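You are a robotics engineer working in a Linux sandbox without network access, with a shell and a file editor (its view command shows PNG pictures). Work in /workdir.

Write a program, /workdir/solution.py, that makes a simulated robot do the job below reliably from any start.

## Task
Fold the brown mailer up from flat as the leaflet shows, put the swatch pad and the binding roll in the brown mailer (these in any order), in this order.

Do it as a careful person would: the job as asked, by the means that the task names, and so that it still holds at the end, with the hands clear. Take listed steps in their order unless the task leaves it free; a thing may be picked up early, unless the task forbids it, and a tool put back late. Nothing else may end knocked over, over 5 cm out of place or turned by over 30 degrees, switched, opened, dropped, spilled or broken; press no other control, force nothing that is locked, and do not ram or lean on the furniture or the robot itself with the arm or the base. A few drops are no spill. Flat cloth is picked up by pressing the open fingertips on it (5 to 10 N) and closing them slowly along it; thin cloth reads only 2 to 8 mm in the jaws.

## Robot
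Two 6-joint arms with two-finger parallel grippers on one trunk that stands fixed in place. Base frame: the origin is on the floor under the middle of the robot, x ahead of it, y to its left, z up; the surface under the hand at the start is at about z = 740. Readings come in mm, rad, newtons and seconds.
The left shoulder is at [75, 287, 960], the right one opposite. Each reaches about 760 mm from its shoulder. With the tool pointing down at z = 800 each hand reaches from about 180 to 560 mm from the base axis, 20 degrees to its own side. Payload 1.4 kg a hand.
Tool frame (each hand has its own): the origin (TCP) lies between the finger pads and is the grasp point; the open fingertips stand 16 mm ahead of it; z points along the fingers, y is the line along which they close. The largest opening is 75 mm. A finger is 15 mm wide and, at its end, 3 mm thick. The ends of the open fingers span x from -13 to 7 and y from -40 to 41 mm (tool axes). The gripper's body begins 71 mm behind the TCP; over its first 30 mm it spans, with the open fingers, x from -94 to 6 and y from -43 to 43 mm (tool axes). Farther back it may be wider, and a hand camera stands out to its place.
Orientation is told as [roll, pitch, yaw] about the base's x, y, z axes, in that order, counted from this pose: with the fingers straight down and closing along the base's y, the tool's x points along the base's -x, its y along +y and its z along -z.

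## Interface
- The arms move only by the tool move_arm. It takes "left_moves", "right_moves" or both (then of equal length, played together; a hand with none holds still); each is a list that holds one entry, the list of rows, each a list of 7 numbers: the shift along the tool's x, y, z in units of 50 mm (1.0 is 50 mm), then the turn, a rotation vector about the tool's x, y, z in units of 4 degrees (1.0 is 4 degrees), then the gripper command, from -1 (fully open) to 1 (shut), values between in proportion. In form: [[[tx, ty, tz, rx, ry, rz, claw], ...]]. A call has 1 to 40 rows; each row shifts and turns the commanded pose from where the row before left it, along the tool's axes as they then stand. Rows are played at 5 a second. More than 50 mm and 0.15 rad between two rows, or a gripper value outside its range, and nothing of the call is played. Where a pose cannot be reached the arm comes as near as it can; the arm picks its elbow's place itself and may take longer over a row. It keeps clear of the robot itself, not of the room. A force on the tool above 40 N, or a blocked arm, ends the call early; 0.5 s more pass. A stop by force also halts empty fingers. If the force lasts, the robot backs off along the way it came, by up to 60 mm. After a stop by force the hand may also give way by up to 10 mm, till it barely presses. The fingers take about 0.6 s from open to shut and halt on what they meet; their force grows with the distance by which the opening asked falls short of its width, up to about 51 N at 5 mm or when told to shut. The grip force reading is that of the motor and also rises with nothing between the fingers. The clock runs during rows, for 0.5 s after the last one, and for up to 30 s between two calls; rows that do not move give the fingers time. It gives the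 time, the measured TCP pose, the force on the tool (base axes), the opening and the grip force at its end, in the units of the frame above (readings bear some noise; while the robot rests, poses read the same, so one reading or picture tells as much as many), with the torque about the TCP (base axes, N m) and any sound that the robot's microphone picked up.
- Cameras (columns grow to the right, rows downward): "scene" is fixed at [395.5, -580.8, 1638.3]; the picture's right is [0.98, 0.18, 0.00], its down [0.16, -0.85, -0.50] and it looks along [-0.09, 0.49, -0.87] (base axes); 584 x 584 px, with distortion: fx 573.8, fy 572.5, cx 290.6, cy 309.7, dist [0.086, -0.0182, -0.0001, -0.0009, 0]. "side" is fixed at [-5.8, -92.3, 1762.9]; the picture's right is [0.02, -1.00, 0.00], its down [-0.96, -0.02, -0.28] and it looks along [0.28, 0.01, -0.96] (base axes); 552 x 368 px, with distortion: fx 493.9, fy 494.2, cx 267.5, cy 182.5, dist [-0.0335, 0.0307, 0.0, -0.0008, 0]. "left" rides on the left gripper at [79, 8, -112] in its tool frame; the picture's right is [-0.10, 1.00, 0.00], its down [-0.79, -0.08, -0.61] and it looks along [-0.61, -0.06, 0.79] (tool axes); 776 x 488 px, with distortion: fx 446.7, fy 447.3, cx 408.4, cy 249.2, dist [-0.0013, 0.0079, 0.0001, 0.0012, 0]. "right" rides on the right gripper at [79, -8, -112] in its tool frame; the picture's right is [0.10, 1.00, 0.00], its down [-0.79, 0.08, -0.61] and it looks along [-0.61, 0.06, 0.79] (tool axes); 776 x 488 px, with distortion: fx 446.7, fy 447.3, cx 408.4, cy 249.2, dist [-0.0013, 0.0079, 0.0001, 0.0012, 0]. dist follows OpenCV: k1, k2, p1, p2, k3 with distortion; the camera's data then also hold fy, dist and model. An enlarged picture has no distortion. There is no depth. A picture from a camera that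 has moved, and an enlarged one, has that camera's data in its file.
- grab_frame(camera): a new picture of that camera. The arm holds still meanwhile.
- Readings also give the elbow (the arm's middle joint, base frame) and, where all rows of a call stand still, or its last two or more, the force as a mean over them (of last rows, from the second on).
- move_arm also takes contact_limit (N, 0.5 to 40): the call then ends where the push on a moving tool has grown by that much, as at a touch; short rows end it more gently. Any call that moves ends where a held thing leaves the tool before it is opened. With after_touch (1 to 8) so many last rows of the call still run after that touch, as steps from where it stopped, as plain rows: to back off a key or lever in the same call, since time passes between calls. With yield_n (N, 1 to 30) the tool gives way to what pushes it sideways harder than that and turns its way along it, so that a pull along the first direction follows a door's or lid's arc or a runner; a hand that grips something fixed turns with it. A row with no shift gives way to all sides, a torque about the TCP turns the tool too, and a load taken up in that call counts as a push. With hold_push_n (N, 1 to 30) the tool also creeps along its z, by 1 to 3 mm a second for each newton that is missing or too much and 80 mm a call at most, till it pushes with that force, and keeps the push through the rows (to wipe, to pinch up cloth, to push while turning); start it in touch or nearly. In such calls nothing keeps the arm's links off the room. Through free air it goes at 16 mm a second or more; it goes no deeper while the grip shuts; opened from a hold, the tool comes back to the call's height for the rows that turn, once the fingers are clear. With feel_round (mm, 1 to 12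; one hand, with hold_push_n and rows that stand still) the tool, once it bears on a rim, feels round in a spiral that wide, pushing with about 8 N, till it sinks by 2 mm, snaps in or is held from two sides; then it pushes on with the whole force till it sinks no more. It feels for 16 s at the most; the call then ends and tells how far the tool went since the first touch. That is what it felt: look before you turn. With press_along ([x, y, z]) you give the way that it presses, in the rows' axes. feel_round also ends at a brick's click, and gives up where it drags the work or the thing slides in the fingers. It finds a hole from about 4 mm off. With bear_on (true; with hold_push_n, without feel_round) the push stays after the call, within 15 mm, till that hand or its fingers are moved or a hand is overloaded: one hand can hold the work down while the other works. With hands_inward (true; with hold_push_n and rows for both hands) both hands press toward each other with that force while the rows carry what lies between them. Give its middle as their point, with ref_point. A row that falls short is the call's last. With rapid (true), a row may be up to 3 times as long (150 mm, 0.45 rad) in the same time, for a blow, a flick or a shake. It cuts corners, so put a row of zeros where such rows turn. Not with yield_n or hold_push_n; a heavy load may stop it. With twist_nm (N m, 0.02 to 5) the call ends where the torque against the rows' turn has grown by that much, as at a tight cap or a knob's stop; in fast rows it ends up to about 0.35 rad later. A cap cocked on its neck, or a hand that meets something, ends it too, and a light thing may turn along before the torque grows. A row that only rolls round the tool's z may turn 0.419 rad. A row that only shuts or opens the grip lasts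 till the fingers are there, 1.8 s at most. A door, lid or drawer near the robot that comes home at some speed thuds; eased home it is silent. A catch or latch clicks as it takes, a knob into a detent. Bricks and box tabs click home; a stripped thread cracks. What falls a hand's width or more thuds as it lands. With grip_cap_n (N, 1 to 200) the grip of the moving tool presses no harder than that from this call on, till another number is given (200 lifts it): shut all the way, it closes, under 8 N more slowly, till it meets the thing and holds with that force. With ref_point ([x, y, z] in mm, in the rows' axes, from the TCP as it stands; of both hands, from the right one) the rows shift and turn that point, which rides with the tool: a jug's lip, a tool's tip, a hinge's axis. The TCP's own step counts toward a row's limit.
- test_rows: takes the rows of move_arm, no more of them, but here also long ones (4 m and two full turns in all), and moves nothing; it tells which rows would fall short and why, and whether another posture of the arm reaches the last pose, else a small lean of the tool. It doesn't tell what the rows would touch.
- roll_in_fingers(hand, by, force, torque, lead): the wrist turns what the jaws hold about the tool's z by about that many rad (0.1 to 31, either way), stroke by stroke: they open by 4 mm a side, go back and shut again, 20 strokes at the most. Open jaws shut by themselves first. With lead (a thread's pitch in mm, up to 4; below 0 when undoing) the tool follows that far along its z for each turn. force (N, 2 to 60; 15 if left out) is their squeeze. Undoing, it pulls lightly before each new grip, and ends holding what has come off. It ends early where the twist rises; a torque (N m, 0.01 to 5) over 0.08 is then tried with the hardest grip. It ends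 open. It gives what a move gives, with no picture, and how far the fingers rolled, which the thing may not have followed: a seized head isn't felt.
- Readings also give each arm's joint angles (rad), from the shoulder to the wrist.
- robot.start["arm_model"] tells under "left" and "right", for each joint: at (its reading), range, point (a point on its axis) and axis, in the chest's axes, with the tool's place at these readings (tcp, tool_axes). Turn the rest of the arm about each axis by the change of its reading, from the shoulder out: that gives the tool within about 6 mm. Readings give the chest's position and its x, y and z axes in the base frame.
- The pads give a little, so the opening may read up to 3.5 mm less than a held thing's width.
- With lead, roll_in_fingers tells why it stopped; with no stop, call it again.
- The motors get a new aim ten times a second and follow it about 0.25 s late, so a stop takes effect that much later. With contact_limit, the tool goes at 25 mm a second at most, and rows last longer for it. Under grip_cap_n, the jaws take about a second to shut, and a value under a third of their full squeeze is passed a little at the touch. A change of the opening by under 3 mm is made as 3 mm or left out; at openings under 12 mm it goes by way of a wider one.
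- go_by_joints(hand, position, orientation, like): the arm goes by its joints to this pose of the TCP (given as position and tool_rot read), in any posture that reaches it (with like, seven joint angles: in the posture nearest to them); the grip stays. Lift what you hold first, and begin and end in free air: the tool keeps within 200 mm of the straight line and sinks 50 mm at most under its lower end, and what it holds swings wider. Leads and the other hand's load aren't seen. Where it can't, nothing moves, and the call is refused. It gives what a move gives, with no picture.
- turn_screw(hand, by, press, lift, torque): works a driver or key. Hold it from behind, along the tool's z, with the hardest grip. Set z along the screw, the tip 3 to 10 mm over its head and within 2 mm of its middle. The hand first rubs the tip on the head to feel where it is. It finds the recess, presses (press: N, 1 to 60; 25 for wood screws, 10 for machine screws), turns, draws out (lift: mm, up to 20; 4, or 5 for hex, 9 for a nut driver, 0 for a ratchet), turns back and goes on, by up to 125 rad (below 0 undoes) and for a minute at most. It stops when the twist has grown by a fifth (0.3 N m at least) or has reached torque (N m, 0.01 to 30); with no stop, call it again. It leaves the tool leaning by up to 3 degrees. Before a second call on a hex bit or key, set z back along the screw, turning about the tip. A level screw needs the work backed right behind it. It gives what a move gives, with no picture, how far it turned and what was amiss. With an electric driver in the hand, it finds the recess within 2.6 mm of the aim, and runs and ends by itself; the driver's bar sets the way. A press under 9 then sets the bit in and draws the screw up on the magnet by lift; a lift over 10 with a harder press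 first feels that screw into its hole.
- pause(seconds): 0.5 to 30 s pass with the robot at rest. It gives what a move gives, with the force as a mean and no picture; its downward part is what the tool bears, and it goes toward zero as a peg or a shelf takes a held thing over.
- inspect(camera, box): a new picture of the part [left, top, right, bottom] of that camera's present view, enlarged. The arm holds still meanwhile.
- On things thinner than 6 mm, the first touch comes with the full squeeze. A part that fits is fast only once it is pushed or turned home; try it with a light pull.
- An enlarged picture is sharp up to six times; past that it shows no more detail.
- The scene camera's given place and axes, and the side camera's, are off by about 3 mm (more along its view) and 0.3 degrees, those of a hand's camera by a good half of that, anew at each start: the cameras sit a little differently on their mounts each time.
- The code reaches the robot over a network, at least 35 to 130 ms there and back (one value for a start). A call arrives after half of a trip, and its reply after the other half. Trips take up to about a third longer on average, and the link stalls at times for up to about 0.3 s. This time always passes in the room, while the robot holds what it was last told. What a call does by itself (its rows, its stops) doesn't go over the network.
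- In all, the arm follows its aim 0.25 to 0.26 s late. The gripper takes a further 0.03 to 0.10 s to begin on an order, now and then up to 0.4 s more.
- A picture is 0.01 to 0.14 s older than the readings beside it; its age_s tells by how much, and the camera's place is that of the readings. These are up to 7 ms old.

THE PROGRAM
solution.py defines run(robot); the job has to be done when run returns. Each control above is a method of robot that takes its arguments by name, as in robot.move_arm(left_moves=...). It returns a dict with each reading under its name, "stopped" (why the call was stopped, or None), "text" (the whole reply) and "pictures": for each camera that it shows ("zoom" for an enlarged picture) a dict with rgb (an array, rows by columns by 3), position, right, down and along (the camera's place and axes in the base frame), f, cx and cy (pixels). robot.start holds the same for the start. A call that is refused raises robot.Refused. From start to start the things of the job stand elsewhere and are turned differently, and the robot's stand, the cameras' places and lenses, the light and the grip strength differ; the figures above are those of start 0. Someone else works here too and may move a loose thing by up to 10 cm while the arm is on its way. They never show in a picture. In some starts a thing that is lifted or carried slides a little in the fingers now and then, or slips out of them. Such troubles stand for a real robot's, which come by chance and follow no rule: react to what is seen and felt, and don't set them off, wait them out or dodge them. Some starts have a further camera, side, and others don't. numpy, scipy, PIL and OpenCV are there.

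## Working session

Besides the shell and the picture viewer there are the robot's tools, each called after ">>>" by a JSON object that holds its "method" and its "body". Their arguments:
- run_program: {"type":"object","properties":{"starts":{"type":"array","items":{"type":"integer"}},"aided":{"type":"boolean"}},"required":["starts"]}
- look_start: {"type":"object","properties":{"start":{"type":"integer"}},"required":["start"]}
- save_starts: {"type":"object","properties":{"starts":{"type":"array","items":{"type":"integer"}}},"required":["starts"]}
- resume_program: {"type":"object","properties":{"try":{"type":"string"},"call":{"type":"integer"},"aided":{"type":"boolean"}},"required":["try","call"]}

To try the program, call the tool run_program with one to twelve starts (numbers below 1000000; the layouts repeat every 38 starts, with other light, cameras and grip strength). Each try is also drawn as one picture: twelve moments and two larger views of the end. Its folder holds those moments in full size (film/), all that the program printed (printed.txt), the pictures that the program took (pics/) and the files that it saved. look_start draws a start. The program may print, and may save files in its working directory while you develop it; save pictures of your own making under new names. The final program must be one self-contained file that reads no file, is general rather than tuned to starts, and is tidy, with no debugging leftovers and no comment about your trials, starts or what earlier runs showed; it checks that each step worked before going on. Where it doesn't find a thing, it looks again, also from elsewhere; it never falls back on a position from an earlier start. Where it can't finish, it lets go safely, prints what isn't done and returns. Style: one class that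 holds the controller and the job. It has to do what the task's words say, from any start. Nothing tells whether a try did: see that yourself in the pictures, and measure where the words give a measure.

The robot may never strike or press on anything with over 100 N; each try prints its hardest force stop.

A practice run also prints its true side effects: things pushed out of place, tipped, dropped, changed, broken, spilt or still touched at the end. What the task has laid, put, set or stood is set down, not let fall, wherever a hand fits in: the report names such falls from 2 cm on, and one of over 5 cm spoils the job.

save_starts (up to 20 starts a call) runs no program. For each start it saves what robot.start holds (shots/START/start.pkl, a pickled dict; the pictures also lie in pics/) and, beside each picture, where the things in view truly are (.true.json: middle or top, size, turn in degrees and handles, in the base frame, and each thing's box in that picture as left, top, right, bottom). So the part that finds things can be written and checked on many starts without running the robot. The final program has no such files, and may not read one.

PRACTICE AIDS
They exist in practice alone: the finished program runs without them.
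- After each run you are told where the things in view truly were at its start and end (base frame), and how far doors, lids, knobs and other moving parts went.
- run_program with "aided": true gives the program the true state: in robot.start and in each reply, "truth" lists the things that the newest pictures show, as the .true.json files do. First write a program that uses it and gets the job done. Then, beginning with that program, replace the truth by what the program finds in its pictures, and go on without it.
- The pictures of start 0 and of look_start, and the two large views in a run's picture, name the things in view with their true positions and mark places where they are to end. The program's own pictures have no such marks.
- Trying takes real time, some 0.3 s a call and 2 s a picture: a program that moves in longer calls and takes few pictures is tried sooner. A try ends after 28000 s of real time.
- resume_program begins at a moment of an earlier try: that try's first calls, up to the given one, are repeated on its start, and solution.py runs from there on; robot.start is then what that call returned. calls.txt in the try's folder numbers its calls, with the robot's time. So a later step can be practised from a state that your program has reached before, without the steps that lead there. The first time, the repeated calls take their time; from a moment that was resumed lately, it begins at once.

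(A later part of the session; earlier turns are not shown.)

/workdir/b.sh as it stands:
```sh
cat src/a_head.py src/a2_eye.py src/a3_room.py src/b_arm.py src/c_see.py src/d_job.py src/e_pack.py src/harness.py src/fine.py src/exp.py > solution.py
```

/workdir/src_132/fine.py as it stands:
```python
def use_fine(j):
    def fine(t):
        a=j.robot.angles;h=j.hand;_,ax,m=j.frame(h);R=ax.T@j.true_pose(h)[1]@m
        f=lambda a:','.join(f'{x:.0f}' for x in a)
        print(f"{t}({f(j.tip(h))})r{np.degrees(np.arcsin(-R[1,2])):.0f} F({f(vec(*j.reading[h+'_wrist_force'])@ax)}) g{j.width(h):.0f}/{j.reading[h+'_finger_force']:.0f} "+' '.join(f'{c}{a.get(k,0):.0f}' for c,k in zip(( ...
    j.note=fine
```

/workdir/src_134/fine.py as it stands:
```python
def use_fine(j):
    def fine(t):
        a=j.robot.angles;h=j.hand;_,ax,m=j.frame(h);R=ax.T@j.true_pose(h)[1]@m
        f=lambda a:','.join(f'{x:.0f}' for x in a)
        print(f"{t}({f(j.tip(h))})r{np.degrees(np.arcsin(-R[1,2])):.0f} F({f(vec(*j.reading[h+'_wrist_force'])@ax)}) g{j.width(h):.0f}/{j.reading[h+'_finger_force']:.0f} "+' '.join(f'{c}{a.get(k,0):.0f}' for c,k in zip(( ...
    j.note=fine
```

```bash
cd /workdir; cat src/d_job.py
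```

```text
    # ---- Trying and checking

    def round_lid(self, hand, start, end):
        """The steps that lead a hand from one step to another, clear of a standing lid."""
        def aside(step):
            u, v, z = step.point
            return [self.within_reach(hand, step._replace(point=vec(u - 12 * (u < 20), out, z)))
                    for out in np.arange(v + 60, 280, 60) if u > -60]

        if self.angles.get('back', 0) < 45:
            return [end]
        return [*aside(start), *aside(end)[::-1], end]

    def fly(self, hand, step):
        """Brings an empty hand from anywhere to a step, or as near to it as it reaches."""
        _, axes, mirror = self.frame(hand)
        here = Step(self.tip(hand), axes.T @ self.aim[hand][1] @ mirror)
        self.travel(hand, *self.round_lid(hand, here, self.within_reach(hand, step)))

    def park(self, hand):
        self.travel(hand, self.within_reach(hand, OVERVIEW))

    def review(self, hand, crease=''):
        """Looks at the mailer from where that crease shows best, and parks the hand."""
        walls = [wall for wall in WALL_VIEWS if wall in crease and self.angles.get(wall, 0) > 45]
        self.park(hand)
        for wall in walls:
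            self.travel(hand, self.within_reach(hand, WALL_VIEWS[wall]))
        self.look(hand, *[crease] * bool(crease), anywhere=True)
        if walls:
            self.park(hand)

    def withdraw(self, hand):
        """Lets go, and draws the hand back along its fingers and up."""
        self.holding.pop(hand, None)
        if self.reading[f'{hand}_finger_force'] > 5 and self.width(hand) > 2:
            self.grip(hand, min(self.width(hand) + 14, JAWS), grip_cap_n=200)
        origin, axes, _ = self.frame(hand)
        for back, height in ((45, 70), (25, 120)):
            point = self.tip(hand) - back * self.aim[hand][1][:, 2] @ axes
            with suppress(Trouble):
                self.move(hand, Step(np.maximum(point, (-999, -999, height)), speed=15),
                          grip_cap_n=200)

    def recover(self):
        """Takes both hands out of the work, the one that holds it last."""
        for hand in sorted(HANDS, key=self.holding.__contains__):
            with suppress(Trouble):
                if hand in self.holding or self.tip(hand)[2] < 125 or self.tip(hand)[0] > 0:
                    self.withdraw(hand)
                self.fly(hand, OVERVIEW)

    def hold(self, hand, name):
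        """Pins the mailer's floor to the table, and draws the mailer home if it has wandered."""
        step = HOLDS[name]
        if self.holding.get(hand) == name and self.near_home():
            return
        self.unhold()
        self.travel(hand, Step(step.point + (-30, 10, 85), step.turn, step.opening))
        if self.land(hand, Step(step.point, step.turn)) > 15:
            raise Trouble('the fingers do not come down on the floor of the mailer')
        if not self.near_home():
            self.slide({hand: Step(self.tip(hand), step.turn)}, self.home)
        point, push = self.tip(hand), step.push + 8 * UP
        for _ in range(4):
            self.move(hand, Step(point, push=push, rows=3))
            self.note('hold')
            lacking = -step.push[2] - self.bearing(hand)
            if -8 < lacking < 2:
                break
            push = push - np.clip(lacking, -4, 6) * UP
        self.holding[hand] = name

    def near_home(self):
        return np.linalg.norm((self.pose - self.home) * (1, 1, 3)) < 24

    def unhold(self):
        for hand in list(self.holding):
            origin, axes, _ = self.frame(hand)
            place, turn = self.aim[hand]
            point = (place + turn @ TIP - origin) @ axes
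            self.move(hand, Step(point, rows=4), Step(point + 8 * UP, speed=5),
                      Step(point + (-30, 10, 85)))
            del self.holding[hand]
            self.park(hand)

    def touch_up(self, hand, action, crease, least, hold=None):
        """Folds a crease by an action, unless it is seen to stand at that angle at least."""
        if hold:
            self.hold(OTHER[hand], hold)
        self.review(hand, crease)
        if self.angles[crease] < least:
            action(hand, crease)
            self.review(hand, crease)

    def bend(self, hand, action, crease, least, hold=None):
        self.touch_up(hand, action, crease, least, hold)
        if self.angles[crease] < least:
            raise Trouble(f'the crease of the {crease} panel does not stay folded')

    # ---- Front and back wall

    def crease_wall(self, hand, wall):
        """Breaks a wall's crease: one finger stands by the crease, the other lifts the rim."""
        s, v, lean, height = (1, 115, -7, 55.5) if wall == 'back' else (-1, 65, 0, 58)
        rest = np.radians(max(self.angles.get(wall, 0), 0))
        span, rim = 7 + height * np.cos(rest), height * np.sin(rest)
        level, gap = np.degrees(np.arctan2(rim, span)) + 2.5, np.hypot(span, rim) + 5.5
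        spot, offset = vec(s * 57, v, CARD + 2), np.zeros(3)

        def step(roll, squeeze=0, push=(0, 0), above=0, slid=0):
            turn = tool(-90, -s * roll, lean)
            return Step(spot + offset + (s * slid, 0, 0) - above * turn[:, 2] * (1, 0, 1), turn,
                        gap - squeeze, (-s * push[0], 0, -push[1]),
                        (0, -s * (gap - min(squeeze, 7) - slid) / 2, 16), rows=3)

        def standing():
            return self.tip(hand, (0, -s * self.width(hand) / 2, 16))

        def regulated(down, wanted):
            return down + np.clip(wanted - self.bearing(hand), -5, 5)

        def feel_for_rim(down):
            """Dips the far finger bit by bit till it catches; gives the roll and the opening."""
            catches, stood = [], standing()
            for roll in np.arange(level, level - 13, -1.3):
                pinch = step(roll, 17, (0, down))
                self.move(hand, step(roll, 0, (0, down)), pinch, pinch._replace(rows=2),
                          grip_cap_n=10)
                self.note(f'probe{roll:.1f} {standing()}')
                caught = self.width(hand) * (self.width(hand) > pinch.opening + 5
                                             and self.reading[f'{hand}_finger_force'] > 4)
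                catches += [caught] * bool(caught)
                if s * (standing() - stood)[0] > 5 + 2 * min(len(catches), 2):
                    return roll, 0
                if len(catches) == 3 + min(rim // 2.5, 2) or 0 < caught < max(catches or [0]) - 1.2:
                    break
            return roll, caught

        self.travel(hand, step(level, above=80))
        self.look(hand)
        spots = cycle((60, 55, 62, 57))
        for _ in range(9):
            self.move(hand, step(level, above=12), step(level)._replace(speed=4),
                      step(level, 0, (0, 10)))
            down = 10 + np.clip(0.8 * (23 - self.bearing(hand)), -5, 14)
            self.move(hand, step(level, 0, (0, down)))
            self.note(f'down {level:.0f} {standing()}')
            stood, down = standing(), regulated(down, 23)
            if abs(spot - stood)[0] < 2.5 and abs(spot - stood)[1] < 6:
                first, caught = feel_for_rim(down)
                if caught > height:
                    break
                spot[0] = stood[0] - 4 * s if caught else s * next(spots)
            self.move(hand, Step(self.tip(hand), None, self.width(hand) + 3, rows=3),
                      Step(self.tip(hand) + 12 * UP, speed=6))
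            offset += 0.8 * (spot - stood) * (1, 1, 0)
        else:
            raise Trouble(f'the finger does not catch the rim of the {wall} wall')
        offset[0] -= s * (gap - 7 - caught)
        rolls = np.arange(first, 40, 4.5)
        for roll, squeeze in [*zip(rolls, (13, 14, 16, 17)), *product(rolls[3:], [27])]:
            lift = step(roll, gap - 42, (6 + s / 2, regulated(down, 26)),
                        slid=gap - 7 - self.width(hand))
            if self.width(hand) < 47 or self.room(hand, [lift]) < 8:
                break
            self.move(hand, lift, grip_cap_n=squeeze)
            self.note(f'roll{roll:.0f} {standing()}')
            down = -lift.push[2]
        slipped = self.width(hand) < 47 and roll < 37
        self.wait(4)
        self.move(hand, step(roll - 4.5, 0, (0, 6)), step(15, 0, (0, 3)), step(15, above=80))
        self.grip(hand, JAWS, grip_cap_n=200)
        if slipped:
            raise Trouble(f'the rim of the {wall} wall slips off the finger')
        self.angles[wall] = 14

    def overfold(self, hand, wall, v):
        """Presses a wall on till its ears bear on the blank, and waits till its crease has set."""
        s = 1 if wall == 'back' else -1
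        _, axes, mirror = self.frame(hand)
        turn = axes.T @ self.aim[hand][1] @ mirror
        for angle, force in ((136, 6), (142, 8), (146, 10), (149, 12), (149, 12)):
            u, _, z = self.tip(hand)
            if np.degrees(np.arctan2(z, s * u - 64)) > 143:
                break
            radius = np.clip(np.hypot(u - 64 * s, z), 34, 54)
            point = touch([wall], {wall: angle}, (s * (64 + radius), v), turn)
            outward, _, normal = fold({wall: angle})[wall][0].T
            self.move(hand, Step(point, push=force * normal + s * outward * (44 - radius) / 4,
                                 speed=3, rows=3))
            self.note(f'over{angle}')
        self.wait(15)
        self.angles.update({wall: 88, **{f'{side} {wall} ear': -20 - 8 * s for side in HANDS}})

    def lift_lid(self, hand, wall):
        """Takes the lid's wing between the open fingers and swings the back wall up with it."""
        def under(angle, push=2, out=0, above=0):
            # Wall angle, the tool's yaw, roll and twist.
            yaw, roll, twist = blend(angle, [(10, 57, 68, 10), (35, 44, 76, 25), (50, 32, 75, 38),
                                             (70, 20, 68, 52), (90, 14, 62, 65), (120, 15, 62, 72)])
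            turn, shift = fold({wall: angle})[wall]
            return Step(turn @ (183 - out / 2, 142 + out, 0) + shift + above * UP,
                        tool(yaw, roll) @ spin((0, 0, twist)), JAWS, push * turn[:, 2],
                        (5.5, JAWS / 2, -24), 12)

        first = max(self.angles[wall] - 10, 9.5)
        self.travel(hand, under(first, 0, 50, 80))
        above = max(self.land(hand, under(first, 0, 48)) + 3.5, 0)
        self.note(f'land {above:.1f}')
        self.move(hand, under(first, 0, 48, above)._replace(rows=3), under(first, 0, 0, above))
        self.note('under')
        self.move(hand, *map(under, np.linspace(first + 8, 120, 12)))
        self.note('lift')
        self.wait(4)
        self.move(hand, *(under(angle, 0) for angle in range(110, 50, -10)), under(55, 0, 55))
        self.angles[wall] = 60
        self.travel(hand, self.within_reach(hand, BESIDE_LID))

    @staticmethod
    def behind_back_wall(angle, push=1.5, out=0):
        # Wall angle, the tool's yaw, roll and lean, the spot of the card under the tip.
        *turn, u, v = blend(angle, [(55, 47, 50, 0, 184, 108), (70, 30, 45, 0, 195, 108),
                                    (90, 10, 30, 5, 190, 102), (110, -20, 22, 8, 150, 80),
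                                    (125, -55, 22, 10, 112, 62), (132, -70, 22, 10, 108, 60)])
        turn, normal = tool(*turn), fold({'back': angle})['back'][0][:, 2]
        point = touch(['back', 'lid', 'left wing'], {'back': angle}, (u, v), turn)
        return Step(point + (0, out, 0), turn, 0, push * normal, speed=12)

    def push_back_wall(self, hand, last):
        """Gets behind the lid from the side, and pushes the back wall up by it."""
        behind, first = self.behind_back_wall, min(self.angles['back'] - 6, 72)
        self.travel(hand, self.within_reach(hand, BESIDE_LID), behind(first, 0, 48))
        self.move(hand, behind(first, 0),
                  *map(behind, np.linspace(first + 5, last, int(last - first) // 5)))

    def leave_back_wall(self, hand, first):
        self.move(hand, *(self.behind_back_wall(angle, 0) for angle in range(first, 70, -5)),
                  self.behind_back_wall(75, 0, 62))
        self.travel(hand, self.within_reach(hand, BESIDE_LID))

    def raise_back_wall(self, hand, wall):
        self.push_back_wall(hand, 132)
        self.overfold(hand, wall, 60)
        self.leave_back_wall(hand, 140)
        self.park(hand)
        self.unhold()

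    def square_back_wall(self, hand, wall):
        """Pushes the back wall upright again, so that its ears sink below the sides' tops."""
        self.push_back_wall(hand, 92)
        self.follow(hand, *[[self.behind_back_wall(96)]] * 3)
        self.wait(8)
        self.leave_back_wall(hand, 90)
        self.angles[wall] = 85

    @staticmethod
    def behind_front_wall(angle, push=5):
        turn, normal = tool(-90, -20, 31), fold({'front': angle})['front'][0][:, 2]
        return Step(touch(['front'], {'front': angle}, (-108, 67), turn), turn, 0, push * normal,
                    speed=10)

    def leave_front_wall(self, hand, first):
        """Lets the front wall spring back slowly, and takes the hand away."""
        steps = [self.behind_front_wall(angle, 0) for angle in range(first, 69, -10)]
        self.move(hand, *steps, self.within_reach(hand, Step((-95, 90, 100), steps[0].turn)))

    def lift_front_wall(self, hand, wall):
        """Slides one of the open fingertips under the front wall's rim and swings the wall up."""
        def tip_at(u, z, push=(0, 0, 0), **more):
            return Step(vec(u, 67, z), tool(-78, -35, 34), JAWS, vec(*push), (0, -JAWS / 2, 16),
                        10, **more)

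        def under(angle, push=5):
            u, z = blend(angle, [(10, -116, low), (20, -111, low + 5), (35, -103, 23), (52, -91, 35),
                                 (70, -79, 41), (90, -64, 44), (105, -53, 42)])
            return tip_at(u, z, push * fold({wall: max(angle, 45)})[wall][0][:, 2])

        self.travel(hand, tip_at(-130, 90))
        low = max(self.land(hand, tip_at(-134, 0)), -1) + 3
        self.note(f'land {low:.1f}')
        self.move(hand, tip_at(-134, low + 5, rows=3), tip_at(-122, low + 1)._replace(speed=4),
                  under(10, 2)._replace(rows=3))
        self.note('under')
        self.follow(hand, *([under(angle) for angle in range(last - 15, last + 1, 5)]
                            for last in (25, 45, 65, 85, 105)))
        self.wait(4)
        self.move(hand, *(under(angle, 0) for angle in range(100, 49, -10)), tip_at(-112, 50),
                  tip_at(-112, 90))
        self.angles[wall] = 60

    def get_behind_front_wall(self, hand):
        step = self.behind_front_wall(min(self.angles['front'] - 10, 62), 0)
        self.travel(hand, self.within_reach(hand, Step((-95, 90, 100), step.turn, 0)))
        self.move(hand, drawn_back(step, 0, 25), step)

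    def raise_front_wall(self, hand, wall):
        self.get_behind_front_wall(hand)
        self.follow(hand, *([self.behind_front_wall(last - back) for back in (15, 10, 5, 0)]
                            for last in (80, 100, 115, 130)))
        self.overfold(hand, wall, 67)
        self.leave_front_wall(hand, 140)

    def square_front_wall(self, hand, wall):
        """Pushes the front wall upright again, so that its ears sink below the sides' tops."""
        self.get_behind_front_wall(hand)
        self.follow(hand, [self.behind_front_wall(80, 0), self.behind_front_wall(97, 3)],
                    *[[self.behind_front_wall(97, 3)]] * 2)
        self.wait(8)
        self.leave_front_wall(hand, 90)
        self.angles[wall] = 85

    def square(self, wall, least):
        action = self.square_back_wall if wall == 'back' else self.square_front_wall
        self.mend('left', action, wall, least, 'left side')

    # ---- Ears

    def turn_ear_in(self, hand, wall, hold):
        if self.angles[wall] < 78:
            self.square(wall, 78)
        self.bend(hand, self.fold_ear, f'{hand} {wall} ear', 70, hold)

    def fold_ear(self, hand, name):
        wall = name.split()[1]
        ear, s, table = f'left {wall} ear', 1 if wall == 'back' else -1, EAR_PATHS[hand, wall]

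        def on_ear(angle, push=3):
            *turn, along, up = blend(angle, table)
            turn, angles = tool(*turn), {wall: self.angles[wall], ear: angle}
            return Step(touch([ear], angles, (s * (64 + up), 100 + along), turn), turn, 0,
                        push * fold(angles)[ear][0][:, 2], speed=10)

        first = np.clip(self.angles[name] - 16, -52, table[0][0])
        self.travel(hand, drawn_back(on_ear(first, 0), *((95, 25) if wall == 'back' else (35, 60))))
        if wall == 'back':
            self.look(hand)
        self.move(hand, drawn_back(on_ear(first, 0), 30, 10), on_ear(first, 0))
        self.note('behind')
        self.follow(hand, *([on_ear(last - 12), on_ear(last)] for last in range(-12, 140, 24)),
                    [on_ear(146)], [on_ear(153)], [on_ear(155)])
        self.wait(12)
        self.note('held')
        end = on_ear(72, 0)
        self.move(hand, *(on_ear(angle, 0) for angle in (145, 130, 115, 100, 85)), end,
                  drawn_back(end, 50, 10), self.within_reach(hand, drawn_back(end, 75, 35)))
        self.angles[name] = 90

    # ---- Side walls

    def side_step(self, hand, v, z, roll, opening, finger=0, push=(0, 0), shift=0, **more):
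        """A step across a side wall, with the least lean toward the robot that the reach allows."""
        for lean in range(14, 52, 3):
            u = -15 + (lean - 14) / 2
            if self.room(hand, [Step((u, *spot), tool(0, 0, lean))
                                for spot in ((92, 66), (92, 10), (66, 66))]) > 15:
                break
        return Step(vec(u + shift, v, z + 5.5 * np.sin(np.radians(lean))), tool(0, roll, lean),
                    opening, vec(0, *push), (0, finger * opening / 2, 16), **more)

    def raise_side(self, hand, outer):
        """Bends a side up off the table by its rim, gets a finger under it and swings it up."""
        def step(v, z, roll, *push, **more):
            return self.side_step(hand, v, z, roll, JAWS, 1, push or (0, 0), **more)

        self.travel(hand, step(225, 90, 12))
        self.look(hand)
        table = max(self.land(hand, step(236, 0, 12)), -3)
        self.move(hand, step(236, table, 12, 0, -6))
        for _ in range(4):
            self.move(hand, step(225, table, 12, -11, -7, speed=2, rows=3))
            self.note(f'rim {table:.1f}')
            if abs(self.bearing(hand) - 7) < 3:
                break
            table += (self.bearing(hand) - 7) / 5
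        low = self.tip(hand)[2]
        for z in (4, 12, 22, 31, 38, 43, 47, 50, 53, 56):
            self.move(hand, step(163 + np.sqrt(62 ** 2 - z ** 2), table + z, 12,
                                 -max(9 - z / 16, 6.5), 0, rows=2))
            self.note(f'lift{z}')
            if self.tip(hand)[2] > low + 45.5:
                break
        self.wait(4)
        self.note('held')
        self.move(hand, step(222, 42, 20, speed=8), step(245, 35, 38, speed=10))
        self.note('free')
        table = self.level[hand] = self.land(hand, step(240, 0, 38))
        self.move(hand, step(238, table + 4, 38, rows=3), step(214, table + 4, 38, -2, 0, speed=4))
        self.note(f'under {table:.1f}')
        if self.tip(hand, (0, JAWS / 2, 16))[1] > 219:
            self.move(hand, step(238, table + 5, 38, speed=6))
            raise Trouble('the finger does not get under the side')
        self.move(hand, *(step(v, table + z, 38, speed=8)
                          for v, z in ((211, 14), (195, 33), (176, 58), (143, 73), (104, 78))))
        self.note('up')
        self.wait(5)
        self.move(hand, step(150, 78, 38, speed=12), step(215, 60, 38, speed=14), step(235, 95, 38))
        self.angles.update({outer: 44, f'{hand} top': 10, f'{hand} inner': 4})

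    def trace(self, hand, finger, *path):
        """Leads a fingertip across a side: each entry is its v and z, roll, opening and push."""
        for v, z, roll, opening, *push in path:
            self.move(hand, self.side_step(hand, v, z, roll, opening, finger, push, speed=7, rows=3))
            self.note(f'{v},{z:.0f}')

    def crease_top(self, hand):
        """Pushes a side upright, feels up it for its narrow top strip and presses that over."""
        step = partial(self.side_step, hand)
        self.travel(hand, step(230, 92, 40, 13, 1))
        self.move(hand, step(205, 55, 45, 13, -1))
        self.trace(hand, -1, (160, 50, 42, 13, -1, 0), (128, 56, 36, 13, -2, 0))
        for z in np.arange(61, 71, 3) + self.level[hand]:
            self.trace(hand, -1, (108, z, 20, 13, -1, 0), (103, z, 15, 13, -8, -5))
            if self.tip(hand)[1] < 98:
                break
            self.trace(hand, -1, (100, z - 3, 10, 13, -7, -14), (98, z - 5, 5, 13, -4, -18))
            self.wait(4)
            self.note('held')
        self.trace(hand, -1, (110, 76, 15, 13, 0, 0), (175, 85, 25, 13, 0, 0))

    def roll_side(self, hand):
        """Pushes a side upright between the open fingertips and rolls its inner wall over."""
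        step = partial(self.side_step, hand)
        self.move(hand, step(185, 115, 45, self.opening[hand], -1), step(175, 66, 50, 66, -1, rows=4))
        self.trace(hand, -1, (150, 66, 50, 66, 0, 0), (122, 74, 50, 64, -1, 0),
                   (104, 77, 50, 57, -2, 0), (86, 76, 46, 50, -3, 0), (68, 70, 34, 45, -4, -1),
                   (67, 59, 22, 43, -3, -4), (69, 43, 12, 37, -2, -4), (73, 30, 0, 33, -1, -2),
                   (85, 23, 0, 22, 0, 0))

    def pinch_side(self, hand):
        """Squeezes a side shut and draws its inner wall down, so that the tabs enter the slots."""
        for z in (18, 13, 11):
            self.move(hand, Step(self.tip(hand), push=-8 * UP, rows=2))
            self.grip(hand, 0, grip_cap_n=200)
            self.wait(1)
            self.note('pinch')
            if self.width(hand) < 11:
                break
            self.move(hand, Step(self.tip(hand), rows=2))
            self.grip(hand, self.width(hand) + 11)
            self.move(hand, self.side_step(hand, 99, z, 0, self.opening[hand], speed=5, rows=2))
        if not 6 < self.width(hand) < 11:
            raise Trouble('the side is not between the fingers')
        clicks = self.clicks
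        self.move(hand, Step(self.tip(hand), rows=2))
        self.grip(hand, 13)
        self.grip(hand, 6.5, grip_cap_n=26)
        self.note('regrip')
        for cap in (26, 22, 19, 17, 15, 13):
            if self.clicks >= clicks + 2 or self.tip(hand)[2] < 13:
                break
            self.move(hand, Step(self.tip(hand), push=-28 * UP, rows=3), grip_cap_n=cap)
            self.note(f'slide{cap}')
        self.move(hand, Step(self.tip(hand), rows=3))
        self.grip(hand, 26, grip_cap_n=200)
        self.move(hand, self.side_step(hand, 100, 78, 0, 26))

    def press_side(self, hand, shift):
        step = partial(self.side_step, hand, shift=shift)
        self.move(hand, step(100, 78, 0, 0, rows=4))
        self.land(hand, step(99, 62, 0, 0))
        for force in (14, 22):
            self.move(hand, Step(self.tip(hand), push=-force * UP, rows=3))
            self.note(f'press{force}')
        self.move(hand, step(99.5, 66, 0, 0, rows=3), step(100, 82, 0, 0))

    def close_side(self, hand):
        """Rolls a side shut and presses it down till both its tabs have clicked home."""
        self.hold(OTHER[hand], f'{hand} side')
        self.review(hand)
        if self.angles.get(f'{hand} inner', 0) < 45:
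            self.crease_top(hand)
        if self.clicks < 2:
            self.angles.update({f'{hand} outer': 50, f'{hand} top': 37, f'{hand} inner': 70})
            self.roll_side(hand)
            self.pinch_side(hand)
            self.press_side(hand, 0)
            if self.clicks == 1:
                self.press_side(hand, 25)
            self.move(hand, self.side_step(hand, 130, 130, 10, 0))
            self.park(hand)
        if self.clicks < 2:
            raise Trouble(f'the tabs of the {hand} side do not click home')
        self.angles.update({f'{hand} {panel}': 90 for panel in ('outer', 'top', 'inner')},
                           front=88, back=88)
        self.review(hand)
```

```bash
cd /workdir; cat src/e_pack.py
```

```text
    # ---- Finding and carrying the things

    def right_step(self, point, yaw, roll, lean, opening, **more):
        """A step of the right hand, for a point and a yaw in the base frame."""
        origin, axes, _ = self.frame('right')
        return Step((point - origin) @ axes, tool(self.pose[2] - yaw, roll, lean), opening, **more)

    def grasp(self, name, pose, lean, twist=0, roll=0, slack=12):
        """The step at which the open fingers of the right hand stand round a thing at a pose."""
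        _, width, height = THINGS[name]
        level = TABLE + height / 2 + 1 + CARD * self.in_box(pose) + abs(roll) / 2
        return self.right_step(vec(*pose[:2], level), pose[2] + twist, roll, lean, width + slack,
                               ref=(0, 0, 8))

    def in_box(self, pose):
        u, v, _ = (pose - self.pose) @ spin((0, 0, self.pose[2]))
        return abs(u) < 50 and abs(v) < 85

    def glance(self, names, centre, far):
        """Notes where the right hand now sees these things; gives the view and the scores."""
        view, scores = self.sight('right', self.shoot('right')), {}
        for name, least in names.items():
            pose, scores[name] = seek_thing(view, name, centre, far)
            self.saw(name, pose, scores[name])
            if scores[name] > least:
                self.things[name] = pose
        return view, scores

    def find_things(self, names, least_views=1):
        """Looks over the table and into the mailer till these things are found; gives the views."""
        stands = [self.right_step(vec(x, self.pose[1] - far, TABLE + 170), yaw, 0, lean, JAWS)
                  for x, far, yaw, lean in LOOKOUTS]
        stands.insert(2 if self.angles else len(stands), BOX_VIEW)
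        best, views = dict.fromkeys(names, 0.3), []
        for stand in stands:
            self.fly('right', stand)
            view, scores = self.glance(best, (390, self.pose[1] - 220), 310)
            best = {name: max(best[name], scores[name]) for name in names}
            views.append(view)
            if min(best.values()) > 0.6 and len(views) >= least_views:
                break
        for name in names:
            if best[name] <= 0.3:
                raise Trouble(f'the {name} is not to be seen')
        return views

    def footprint(self, name):
        return moved(FOOTPRINTS[name], self.things[name])

    def surroundings(self, but=None):
        """Points on all that stands up from the table, but for one thing."""
        card = card_points(self.pose, self.angles)
        return cKDTree(np.vstack(
            [card[card[:, 2] > TABLE + 8], piled(self.berth, (15, 35, 55))]
            + [piled(self.footprint(name), (12, THINGS[name][2])) for name in THINGS if name != but]))

    def strain(self, hand, step, around, pose=None):
        """How near the hand comes to its reach, the chest or anything else, at and over a step."""
        balls, radii = hand_balls(step.opening)
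        place, turn = self.target(hand, step, pose)
        room = min(self.margin(hand, place + up * UP, turn) for up in (0, 85))
        chest, flange = chest_gap(place, turn), place - turn @ WRIST_TO_TCP
        outward = (flange - self.shoulder(hand)) * (1, 1, 0)
        centres = np.vstack([place + balls @ turn.T, flange + 25 * outward / np.linalg.norm(outward)])
        near = around.query(piled(centres, (0, 30, 60, 85)), distance_upper_bound=66)[0]
        gaps = vec(room / 2, chest, (near.reshape(4, -1) - (*radii, WRIST_MOTOR)).min())
        return (np.maximum(16 - gaps, 0) ** 2).sum() + 1000 * (room < 10 or chest < 3)

    def rate_spots(self, name, poses, taken, margin=22):
        """How badly a thing would fit at each pose, between these points and the table's edges."""
        points = np.array([moved(FOOTPRINTS[name][::2], pose) for pose in poses])
        slack = np.minimum(taken.query(points + 12 * UP, distance_upper_bound=margin)[0],
                           inset(self.table, points)).min(1)
        return np.maximum(margin - slack, 0) ** 2

    def free_spots(self, name, wish, needed, *wanted):
        """The poses near a wished place at which a thing is out of the way, each with its cost."""
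        poses = lattice((220, 10), (220, 10), (90, 30)) + (*wish[:2], 30)
        poses = poses[(poses[:, 0] > 215) & (poses[:, 2] < 120)
                      & (np.linalg.norm(poses[:, :2] - self.shoulder('right')[:2], axis=1) < 540)]
        costs = (np.linalg.norm(poses[:, :2] - wish[:2], axis=1) / 3
                 + 2.5 * self.rate_spots(name, poses, self.surroundings(name)))
        for weight, area in zip((4, 0.4), (needed, *wanted)):
            costs += weight * self.rate_spots(name, poses, cKDTree(area + 12 * UP), 16)
        return [(costs[best], poses[best]) for best in costs.argsort()[:250]]

    def box_spots(self, name):
        """Poses for a thing in the mailer, each with its cost; the roll goes in the far half."""
        spots = lattice((6, 6), (50 if name == PAD else 8, 8), (60, 15))
        spots += (-3, 0 if name == PAD else 50, 30)
        poses = spots @ spin((0, 0, self.pose[2])).T + self.pose
        costs = self.rate_spots(name, poses, self.surroundings(name))
        return [(costs[best], poses[best]) for best in costs.argsort()[:150]]

    def plan_carry(self, name, spots):
        """The least awkward way to one of the spots: the hand's lean, its grip and the goal."""
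        around, pose, plans = self.surroundings(name), self.things[name], []
        grips = list(product((0, -180), (0, -12, 12), (21, 13)) if name == PAD
                     else product(range(-60, 121, 15), [0], (21, 13)))
        for lean in (0, 12, 21, 29, 36):
            takes = [self.strain('right', self.grasp(name, pose, lean, twist, roll, slack), around)
                     + max(abs(pose[2] + twist - 30) - 80, 0) ** 2 / 4 + 5 * (abs(roll) + 21 - slack)
                     for twist, roll, slack in grips]
            puts = [cost + self.strain('right', self.grasp(name, goal, lean), around)
                    for cost, goal in spots]
            plans.append((min(takes) + min(puts) + lean, lean, grips[np.argmin(takes)],
                          spots[np.argmin(puts)][1]))
        cost, *plan = min(plans)
        self.note(f'plan {cost:.0f} {plan}')
        if cost >= 1000:
            raise Trouble(f'the {name} is out of reach')
        return plan

    def approach(self, name, find_spots):
        """Brings the open hand over a thing; gives the steps that take and put it, and the goal."""
        for _ in range(4):
            lean, grip, goal = self.plan_carry(name, find_spots())
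            believed = self.things[name]
            self.fly('right', drawn_back(self.grasp(name, believed, min(lean, 15), grip[0], 0, 21), 80, 10))
            if self.glance({name: 0.4}, believed, 120)[1][name] <= 0.4:
                self.find_things([name])
                continue
            change = self.things[name] - believed
            change[2] = (change[2] + 90) % 180 - 90 if name == PAD else 0
            if np.linalg.norm(change) < 15:
                pose = vec(*self.things[name][:2], believed[2] + change[2])
                return self.grasp(name, pose, lean, *grip), self.grasp(name, goal, lean), goal
        raise Trouble(f'the hand does not get over the {name}')

    def check_grip(self, name):
        if not 20 < self.width('right') < THINGS[name][1] + 8:
            raise Trouble(f'the {name} is not between the fingers')

    def set_down(self, step):
        """Lowers what the right hand holds till it stands, lets go and draws the hand away."""
        step = step._replace(opening=None, speed=15)
        higher = self.land('right', step, 34, carrying=True)
        self.note(f'down {higher:.0f}')
        if higher > 27:
            raise Trouble('something is in the way')
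        self.grip('right', self.width('right') + 12, grip_cap_n=200)
        self.move('right', drawn_back(step, 0, 40)._replace(speed=10), drawn_back(step, 0, 75))

    def carry(self, name, find_spots, height):
        """Takes a thing, lifts it that high, sets it down at a spot and looks if it lies there."""
        take, put, goal = self.approach(name, find_spots)
        start, end = (drawn_back(step, 0, height)._replace(opening=0) for step in (take, put))
        there, back = self.round_lid('right', start, end), self.round_lid('right', end, start)
        self.move('right', drawn_back(take, 0, 40), take._replace(speed=8), take)
        self.note('at')
        if self.tip('right', take.ref)[2] > take.point[2] + 9 or self.bearing('right') > 20:
            raise Trouble(f'the fingers have come down on the {name}')
        self.grip('right', 0, grip_cap_n=25)
        self.note('grip')
        self.check_grip(name)
        try:
            self.move('right', start._replace(speed=12), carrying=True)
            self.travel('right', *there, carrying=True)
            self.note('over')
            self.check_grip(name)
            if self.in_box(goal):
                self.look('right')
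            self.set_down(put)
        except Trouble:
            if self.opening['right'] == 0 and self.width('right') > 20:
                self.move('right', Step(vec(*self.tip('right')[:2], start.point[2])), carrying=True)
                self.travel('right', *back, carrying=True)
                self.set_down(take)
            raise
        self.things[name] = goal * (1, 1, name == PAD)
        self.move('right', self.within_reach('right', drawn_back(put, 60, 40)))
        if self.glance({name: 0.3}, goal, 40)[1][name] <= 0.3:
            raise Trouble(f'the {name} is not where it was put')

    def try_carry(self, name, find_spots, height):
        try:
            self.carry(name, find_spots, height)
        except Trouble as trouble:
            self.note(f'TROUBLE {trouble}')
            self.grip('right', JAWS, grip_cap_n=200)
            self.withdraw('right')
            self.find_things([name])

    # ---- Making room

    def way_to(self, goal):
        """The poses through which the mailer slides to a goal."""
        length = np.linalg.norm((goal - self.pose) * (1, 1, 3))
        return np.linspace(self.pose, goal, int(length / 15) + 2)[1:]

    def drawback(self, pose):
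        """How badly a pose suits the folding, the way there included."""
        x, y, yaw = pose
        way = np.linspace(self.pose, pose, 4)[1:]
        reach = ((x - 417) / 14) ** 2 + ((y - 130) / 95) ** 4 + ((yaw - 8.5 - y / 70) / 4) ** 2
        clutter = (nearness(HIGH_SWEEP, pose, self.clutter, 15).sum()
                   + sum(nearness(BLANK, each, self.clutter, 8).sum() for each in way))
        overhang = np.maximum(12 - inset(self.table, moved(FOOTING, pose)), 0)
        in_the_way = sum(any(nearness(area, each, self.footprint(name), 9).any() for area, each
                             in zip((BLANK, BLANK, LOW_SWEEP, SIDE_SWEEP), (*way, pose)))
                         for name in THINGS)
        return (reach + clutter / 25 + (overhang ** 2).sum() / 30 + in_the_way
                + np.linalg.norm((pose - self.pose) * (1, 1, 3)) / 300)

    def clear_way(self, needed, *wanted):
        """Moves the things off a needed area, and off a wanted one too if there is room."""
        for name in [*THINGS] * 3:
            def spots():
                return self.free_spots(name, self.things[name], needed, *wanted)

            blocking = cKDTree(needed).query(self.footprint(name))[0].min() < 8
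            if blocking and not self.in_box(self.things[name]) and spots()[0][0] < 700:
                self.try_carry(name, spots, 42)

    def slide(self, steps, goal):
        """Slides the mailer to a pose under the fingertips that stand on it at these steps."""
        pushes, way = {}, self.way_to(goal)
        for hand, step in steps.items():
            course = self.target(hand, step, goal)[0] - self.target(hand, step)[0]
            pushes[hand] = 3 * course @ self.frame(hand)[1] / max(np.linalg.norm(course), 8) - 8 * UP
        for leg in ([self.pose], *np.array_split(way, len(way) // 4 + 1), [goal] * 3, [goal] * 3):
            orders = {hand: [] for hand in steps}
            for pose in leg:
                self.settle(pose)
                for hand, step in steps.items():
                    orders[hand] += self.straight(hand, [step._replace(push=pushes[hand])])
            self.play(orders)
            self.note('slid')
            for hand, step in steps.items():
                pushes[hand] += np.clip(self.bearing(hand) - 20, 0, 8) * UP
                if (self.pose == goal).all():
                    pushes[hand] += np.clip(self.lack(hand, step) * (1, 1, 0), -3, 3)

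    def drag(self, goal):
        """Drags the flat blank to a pose with the shut fingers of both hands."""
        around = self.surroundings()
        options = [Step(vec(*spot, CARD + lean / 10), tool(yaw, 0, lean), 0) for spot in DRAG_SPOTS
                   for yaw in (0, -30, -60, -90) for lean in (10, 22, 34)]

        def awkwardness(hand, step):
            return sum(self.strain(hand, step, around, pose) - step.point[1] / 10 + 500 * (
                inset(self.table, self.frame(hand, pose)[0] + self.frame(hand, pose)[1] @ step.point)
                < 15) for pose in (self.pose, goal))

        steps = {hand: min(options, key=partial(awkwardness, hand)) for hand in HANDS}
        self.note(f'drag {goal} {[(s.point, round(awkwardness(h, s))) for h, s in steps.items()]}')
        self.play({hand: self.swing(hand, drawn_back(step, 0, 75)) for hand, step in steps.items()})
        steps = {hand: drawn_back(step, 0, self.land(hand, step)) for hand, step in steps.items()}
        self.slide(steps, goal)
        self.play({hand: self.straight(hand, [step._replace(push=-5 * UP, rows=2),
                                              drawn_back(step, 0, 12)._replace(speed=6),
                                              drawn_back(step, 0, 80)])
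                   for hand, step in steps.items()})
        self.play({hand: self.swing(hand, self.within_reach(hand, OVERVIEW)) for hand in HANDS})
        self.look('left', anywhere=True)

    def make_room(self):
        """Learns where everything is, and brings the blank to where both hands can fold it."""
        views = self.survey()
        self.park('left')
        views += self.find_things(THINGS, 3)
        self.table, self.clutter, self.berth = map_table(
            views, np.vstack([moved(BLANK.data, self.pose), *map(self.footprint, THINGS)]))

    def place_blank(self):
        for attempt in range(5):
            goal = min(lattice((21, 7), (120, 10), (5, 2.5)) + (410, 135, 10.5), key=self.drawback)
            self.note(f'pose {self.pose} {self.drawback(self.pose):.1f} goal {goal} {self.drawback(goal):.1f}')
            if self.drawback(self.pose) < self.drawback(goal) + 1.2 + attempt:
                self.home = self.pose
                self.clear_way(moved(LOW_SWEEP.data, self.pose), moved(SIDE_SWEEP.data, self.pose))
                return self.park('right')
            way = [moved(BLANK.data, pose) for pose in self.way_to(goal)]
            self.clear_way(np.vstack([*way, moved(LOW_SWEEP.data, goal)]),
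                           moved(SIDE_SWEEP.data, goal))
            self.drag(goal)
        raise Trouble('the blank does not follow the fingers')

    # ---- The job

    def clear_right_side(self):
        self.hold('left', 'right side')
        self.find_things(THINGS)
        self.clear_way(moved(SIDE_SWEEP.data, self.pose), moved(PACKING_ROOM, self.packing_pose()))
        self.fly('right', OVERVIEW)

    def packing_pose(self):
        return np.minimum(self.pose, (432, 115, 90))

    def hand_over(self):
        """Slides the box to where the right hand reaches into it, and takes the left hand away."""
        self.home = self.packing_pose()
        if not self.near_home():
            self.clear_way(moved(PACKING_ROOM, self.home))
            self.fly('right', Step((-70, 330, 150), OVERVIEW.turn))
            self.hold('left', 'packing' if self.in_box(self.things[ROLL]) else 'right side')
        self.unhold()
        self.review('left')
        self.travel('left', self.within_reach('left', Step((-70, 310, 170), OVERVIEW.turn)))
        self.review('right')

    def pack(self, name):
        """Puts a thing in the mailer; from an awkward place, by way of a handier one."""
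        def spots():
            handy = self.free_spots(name, self.pose - (60, 230, 0), card_points(self.pose, self.angles))
            return self.box_spots(name) + [(cost + 400 * 3 ** attempt, pose) for cost, pose in handy]

        for attempt in range(6):
            self.try_carry(name, spots, 90)
            if self.in_box(self.things[name]):
                return
            self.fly('right', OVERVIEW)
            self.review('right')
            self.hand_over()
        raise Trouble(f'the {name} does not get into the mailer')

    def check_contents(self):
        """Looks from above whether both things lie in the mailer, and packs what does not."""
        self.fly('right', BOX_VIEW)
        scores = self.glance(dict.fromkeys(THINGS, 0.3), self.pose, 110)[1]
        for name in THINGS:
            if scores[name] <= 0.3:
                self.find_things([name])
            if not self.in_box(self.things[name]):
                self.pack(name)
        self.fly('right', BOX_VIEW)

    def steps(self):
        bend, mend = partial(partial, self.bend), partial(partial, self.mend)
        crease = partial(partial, self.touch_up, 'left', self.crease_wall)
        return {
            'finding the mailer and the things': self.make_room,
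            'placing the blank': self.place_blank,
            'creasing the front wall': crease('front', 17),
            'creasing the back wall': crease('back', 11, 'back'),
            'lifting the lid': bend('left', self.lift_lid, 'back', 45, 'back'),
            'raising the back wall': bend('left', self.raise_back_wall, 'back', 80, 'back'),
            'lifting the front wall': bend('right', self.lift_front_wall, 'front', 40, 'front'),
            'raising the front wall': bend('right', self.raise_front_wall, 'front', 78, 'right ears'),
            **{f'folding the {hand} {wall} ear in': partial(self.turn_ear_in, hand, wall, hold)
               for hand, hold in (('right', 'right ears'), ('left', 'left side'))
               for wall in ('back', 'front')},
            **{f'squaring the {wall} wall': partial(self.square, wall, 84) for wall in ('back', 'front')},
            'raising the left side': bend('left', self.raise_side, 'left outer', 25, 'left side'),
            'locking the left side': partial(self.close_side, 'left'),
            'making room for the right side': self.clear_right_side,
            **{f'checking the {ear}': mend('right', self.fold_ear, ear, 76, 'right side')
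               for ear in ('right back ear', 'right front ear')},
            'raising the right side': bend('right', self.raise_side, 'right outer', 25, 'right side'),
            'locking the right side': partial(self.close_side, 'right'),
            'bringing the box into reach': self.hand_over,
            **{f'packing the {name}': partial(self.pack, name) for name in THINGS},
            'checking the contents': self.check_contents}

    def persist(self, step, attempts=12):
        """Tries a step a few times; after a mishap the hands let go and look afresh."""
        self.clicks = 0
        for attempt in range(attempts):
            try:
                if attempt:
                    self.recover()
                    if self.table is not None:
                        self.review(HANDS[attempt % 2 == 0])
                return step()
            except (Trouble, self.robot.Refused) as trouble:
                self.note(f'TROUBLE {trouble}')
                reason = trouble
        raise Trouble(reason)

    def mend(self, *how):
        """Touches a crease up if that can be done; the job goes on either way."""
        try:
            self.persist(partial(self.touch_up, *how), 2)
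        except Trouble:
            self.recover()
            self.review('left')

    def work(self):
        """Does the job's steps in their order, and tells which are left if one fails."""
        steps = self.steps()
        try:
            for name, step in list(steps.items()):
                self.persist(step)
                del steps[name]
        except Trouble as trouble:
            print(f'Stopped: {trouble}. Not done: {"; ".join(steps)}.')
            self.recover()

    def stages(self):
        return [partial(self.persist, step) for step in self.steps().values()]

    def note(self, text):
        pass

    def saw(self, *a):
        pass
```

```bash
cd /workdir; sh b.sh; python3 -c "import ast;ast.parse(open('solution.py').read())"; cp -r src src_141; cat s.sh; cat smoke.py | head -30
```

```text
#!/bin/bash
# s.sh RUN: troubles and stages
for d in runs/$1*; do echo "## $d $(tail -c 300 $d/printed.txt | tr '\n' ' ' | cut -c1-150)"; grep -E "TROUBLE|EXC|== stage" $d/notes.txt | sed -E 's/ e\([^)]*\)//; s/\(the readings are from after the stop\); the commanded pose is now the measured one//; s/the force on the tool passed its limit//; s/a move ended early//; s/the crease of the (.*) panel does not stay folded.*/\1 not folded/; s/TROUBLE //; s/ F\([^)]*\)//' | awk '/== stage/{st=$3;t=$5;next}{print "  s" st " " substr($0,1,130)} END{print "  last stage " st " at " t}' | awk '{k=$1 $3 $4 $5 $6 $7; if(k==p){n++; if(n<3) print} else {if(n>2) print "   ... x" n; n=1; print}; p=k}'; done
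"""smoke.py run stage: runs solution.py against a kinematic fake from that checkpoint; prints the call to resume from"""
import sys,pickle,glob,os,runpy,numpy as np,cv2
from scipy.spatial.transform import Rotation
R=sys.argv[1].split('_');d=os.path.abspath(glob.glob(f'runs/{int(R[0]):03d}_'+('start'+R[1] if R[1:] else '*'))[0]);S=pickle.load(open(d+'/states.pkl','rb'))[int(sys.argv[2])]
pics=pickle.load(open('shots/25/start.pkl','rb'))['pictures'];FD=np.diag([-1.,1,-1])
class Fake:
    class Refused(Exception): pass
    def __init__(s):
        s.P={h:(p,(S['order'][h]['v'] if isinstance(S['order'][h],dict) else S['order'][h])[1]) for h,p in zip(('left','right'),S['_pos'])};s.g=dict(S['opening']);s.t=S['_clock'];s.start=s.rep()
        if s.t==0: s.start=pickle.load(open('/workdir/shots/25/start.pkl','rb'))
    def rep(s):
        r={'stopped':None,'clock':s.t,'text':'','pictures':{}}
        for h in s.P: r.update({h+'_position':s.P[h][0],h+'_tool_rot':Rotation.from_matrix(s.P[h][1]@FD).as_euler('xyz'),h+'_grip_width':max(s.g[h],9),h+'_finger_force':10,h+'_wrist_force':(0,0,0),h+'_moment':(0,0,0)})
        return r
    def move_arm(s,**k):
        for h in s.P:
            for r in k.get(h+'_moves',[[]])[0]:
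                r=np.array(r);assert np.linalg.norm(r[:3])<=1 and np.linalg.norm(r[3:6])*4<=8.59
                p,R=s.P[h];s.P[h]=p+R@r[:3]*50,R@cv2.Rodrigues(np.radians(r[3:6]*4))[0];s.g[h]=(1-r[6])*37.5
        s.t+=.7+.2*max(len(v[0]) for n,v in k.items() if 'moves' in n);return s.rep()
    def pause(s,seconds): s.t+=seconds;return s.rep()
    def grab_frame(s,camera):
        p=dict(pics[camera if camera in pics else 'scene'])
        if camera in s.P: m=S['mount'][camera];x,R=s.P[camera];A=m[1]@R.T;p.update(position=x+R@m[0],right=A[0],down=A[1],along=A[2])
        return {'pictures':{camera:p},'text':'','stopped':None,'clock':s.t}
os.makedirs('/tmp/smoke',exist_ok=True);os.chdir('/tmp/smoke');open('notes.txt','w').close()
f=Fake();runpy.run_path('/workdir/solution.py')['run'](f);t=open('notes.txt').read()
print(t[t.index('EXC'):][:400] if 'EXC' in t else f'ok {f.t-S["_clock"]:.0f} s, {len(t)} chars')
print('resume',os.path.basename(d),[l.split()[:2] for l in open(d+'/calls.txt') if abs(float(l.split()[1])-S['_clock'])<.7])
```

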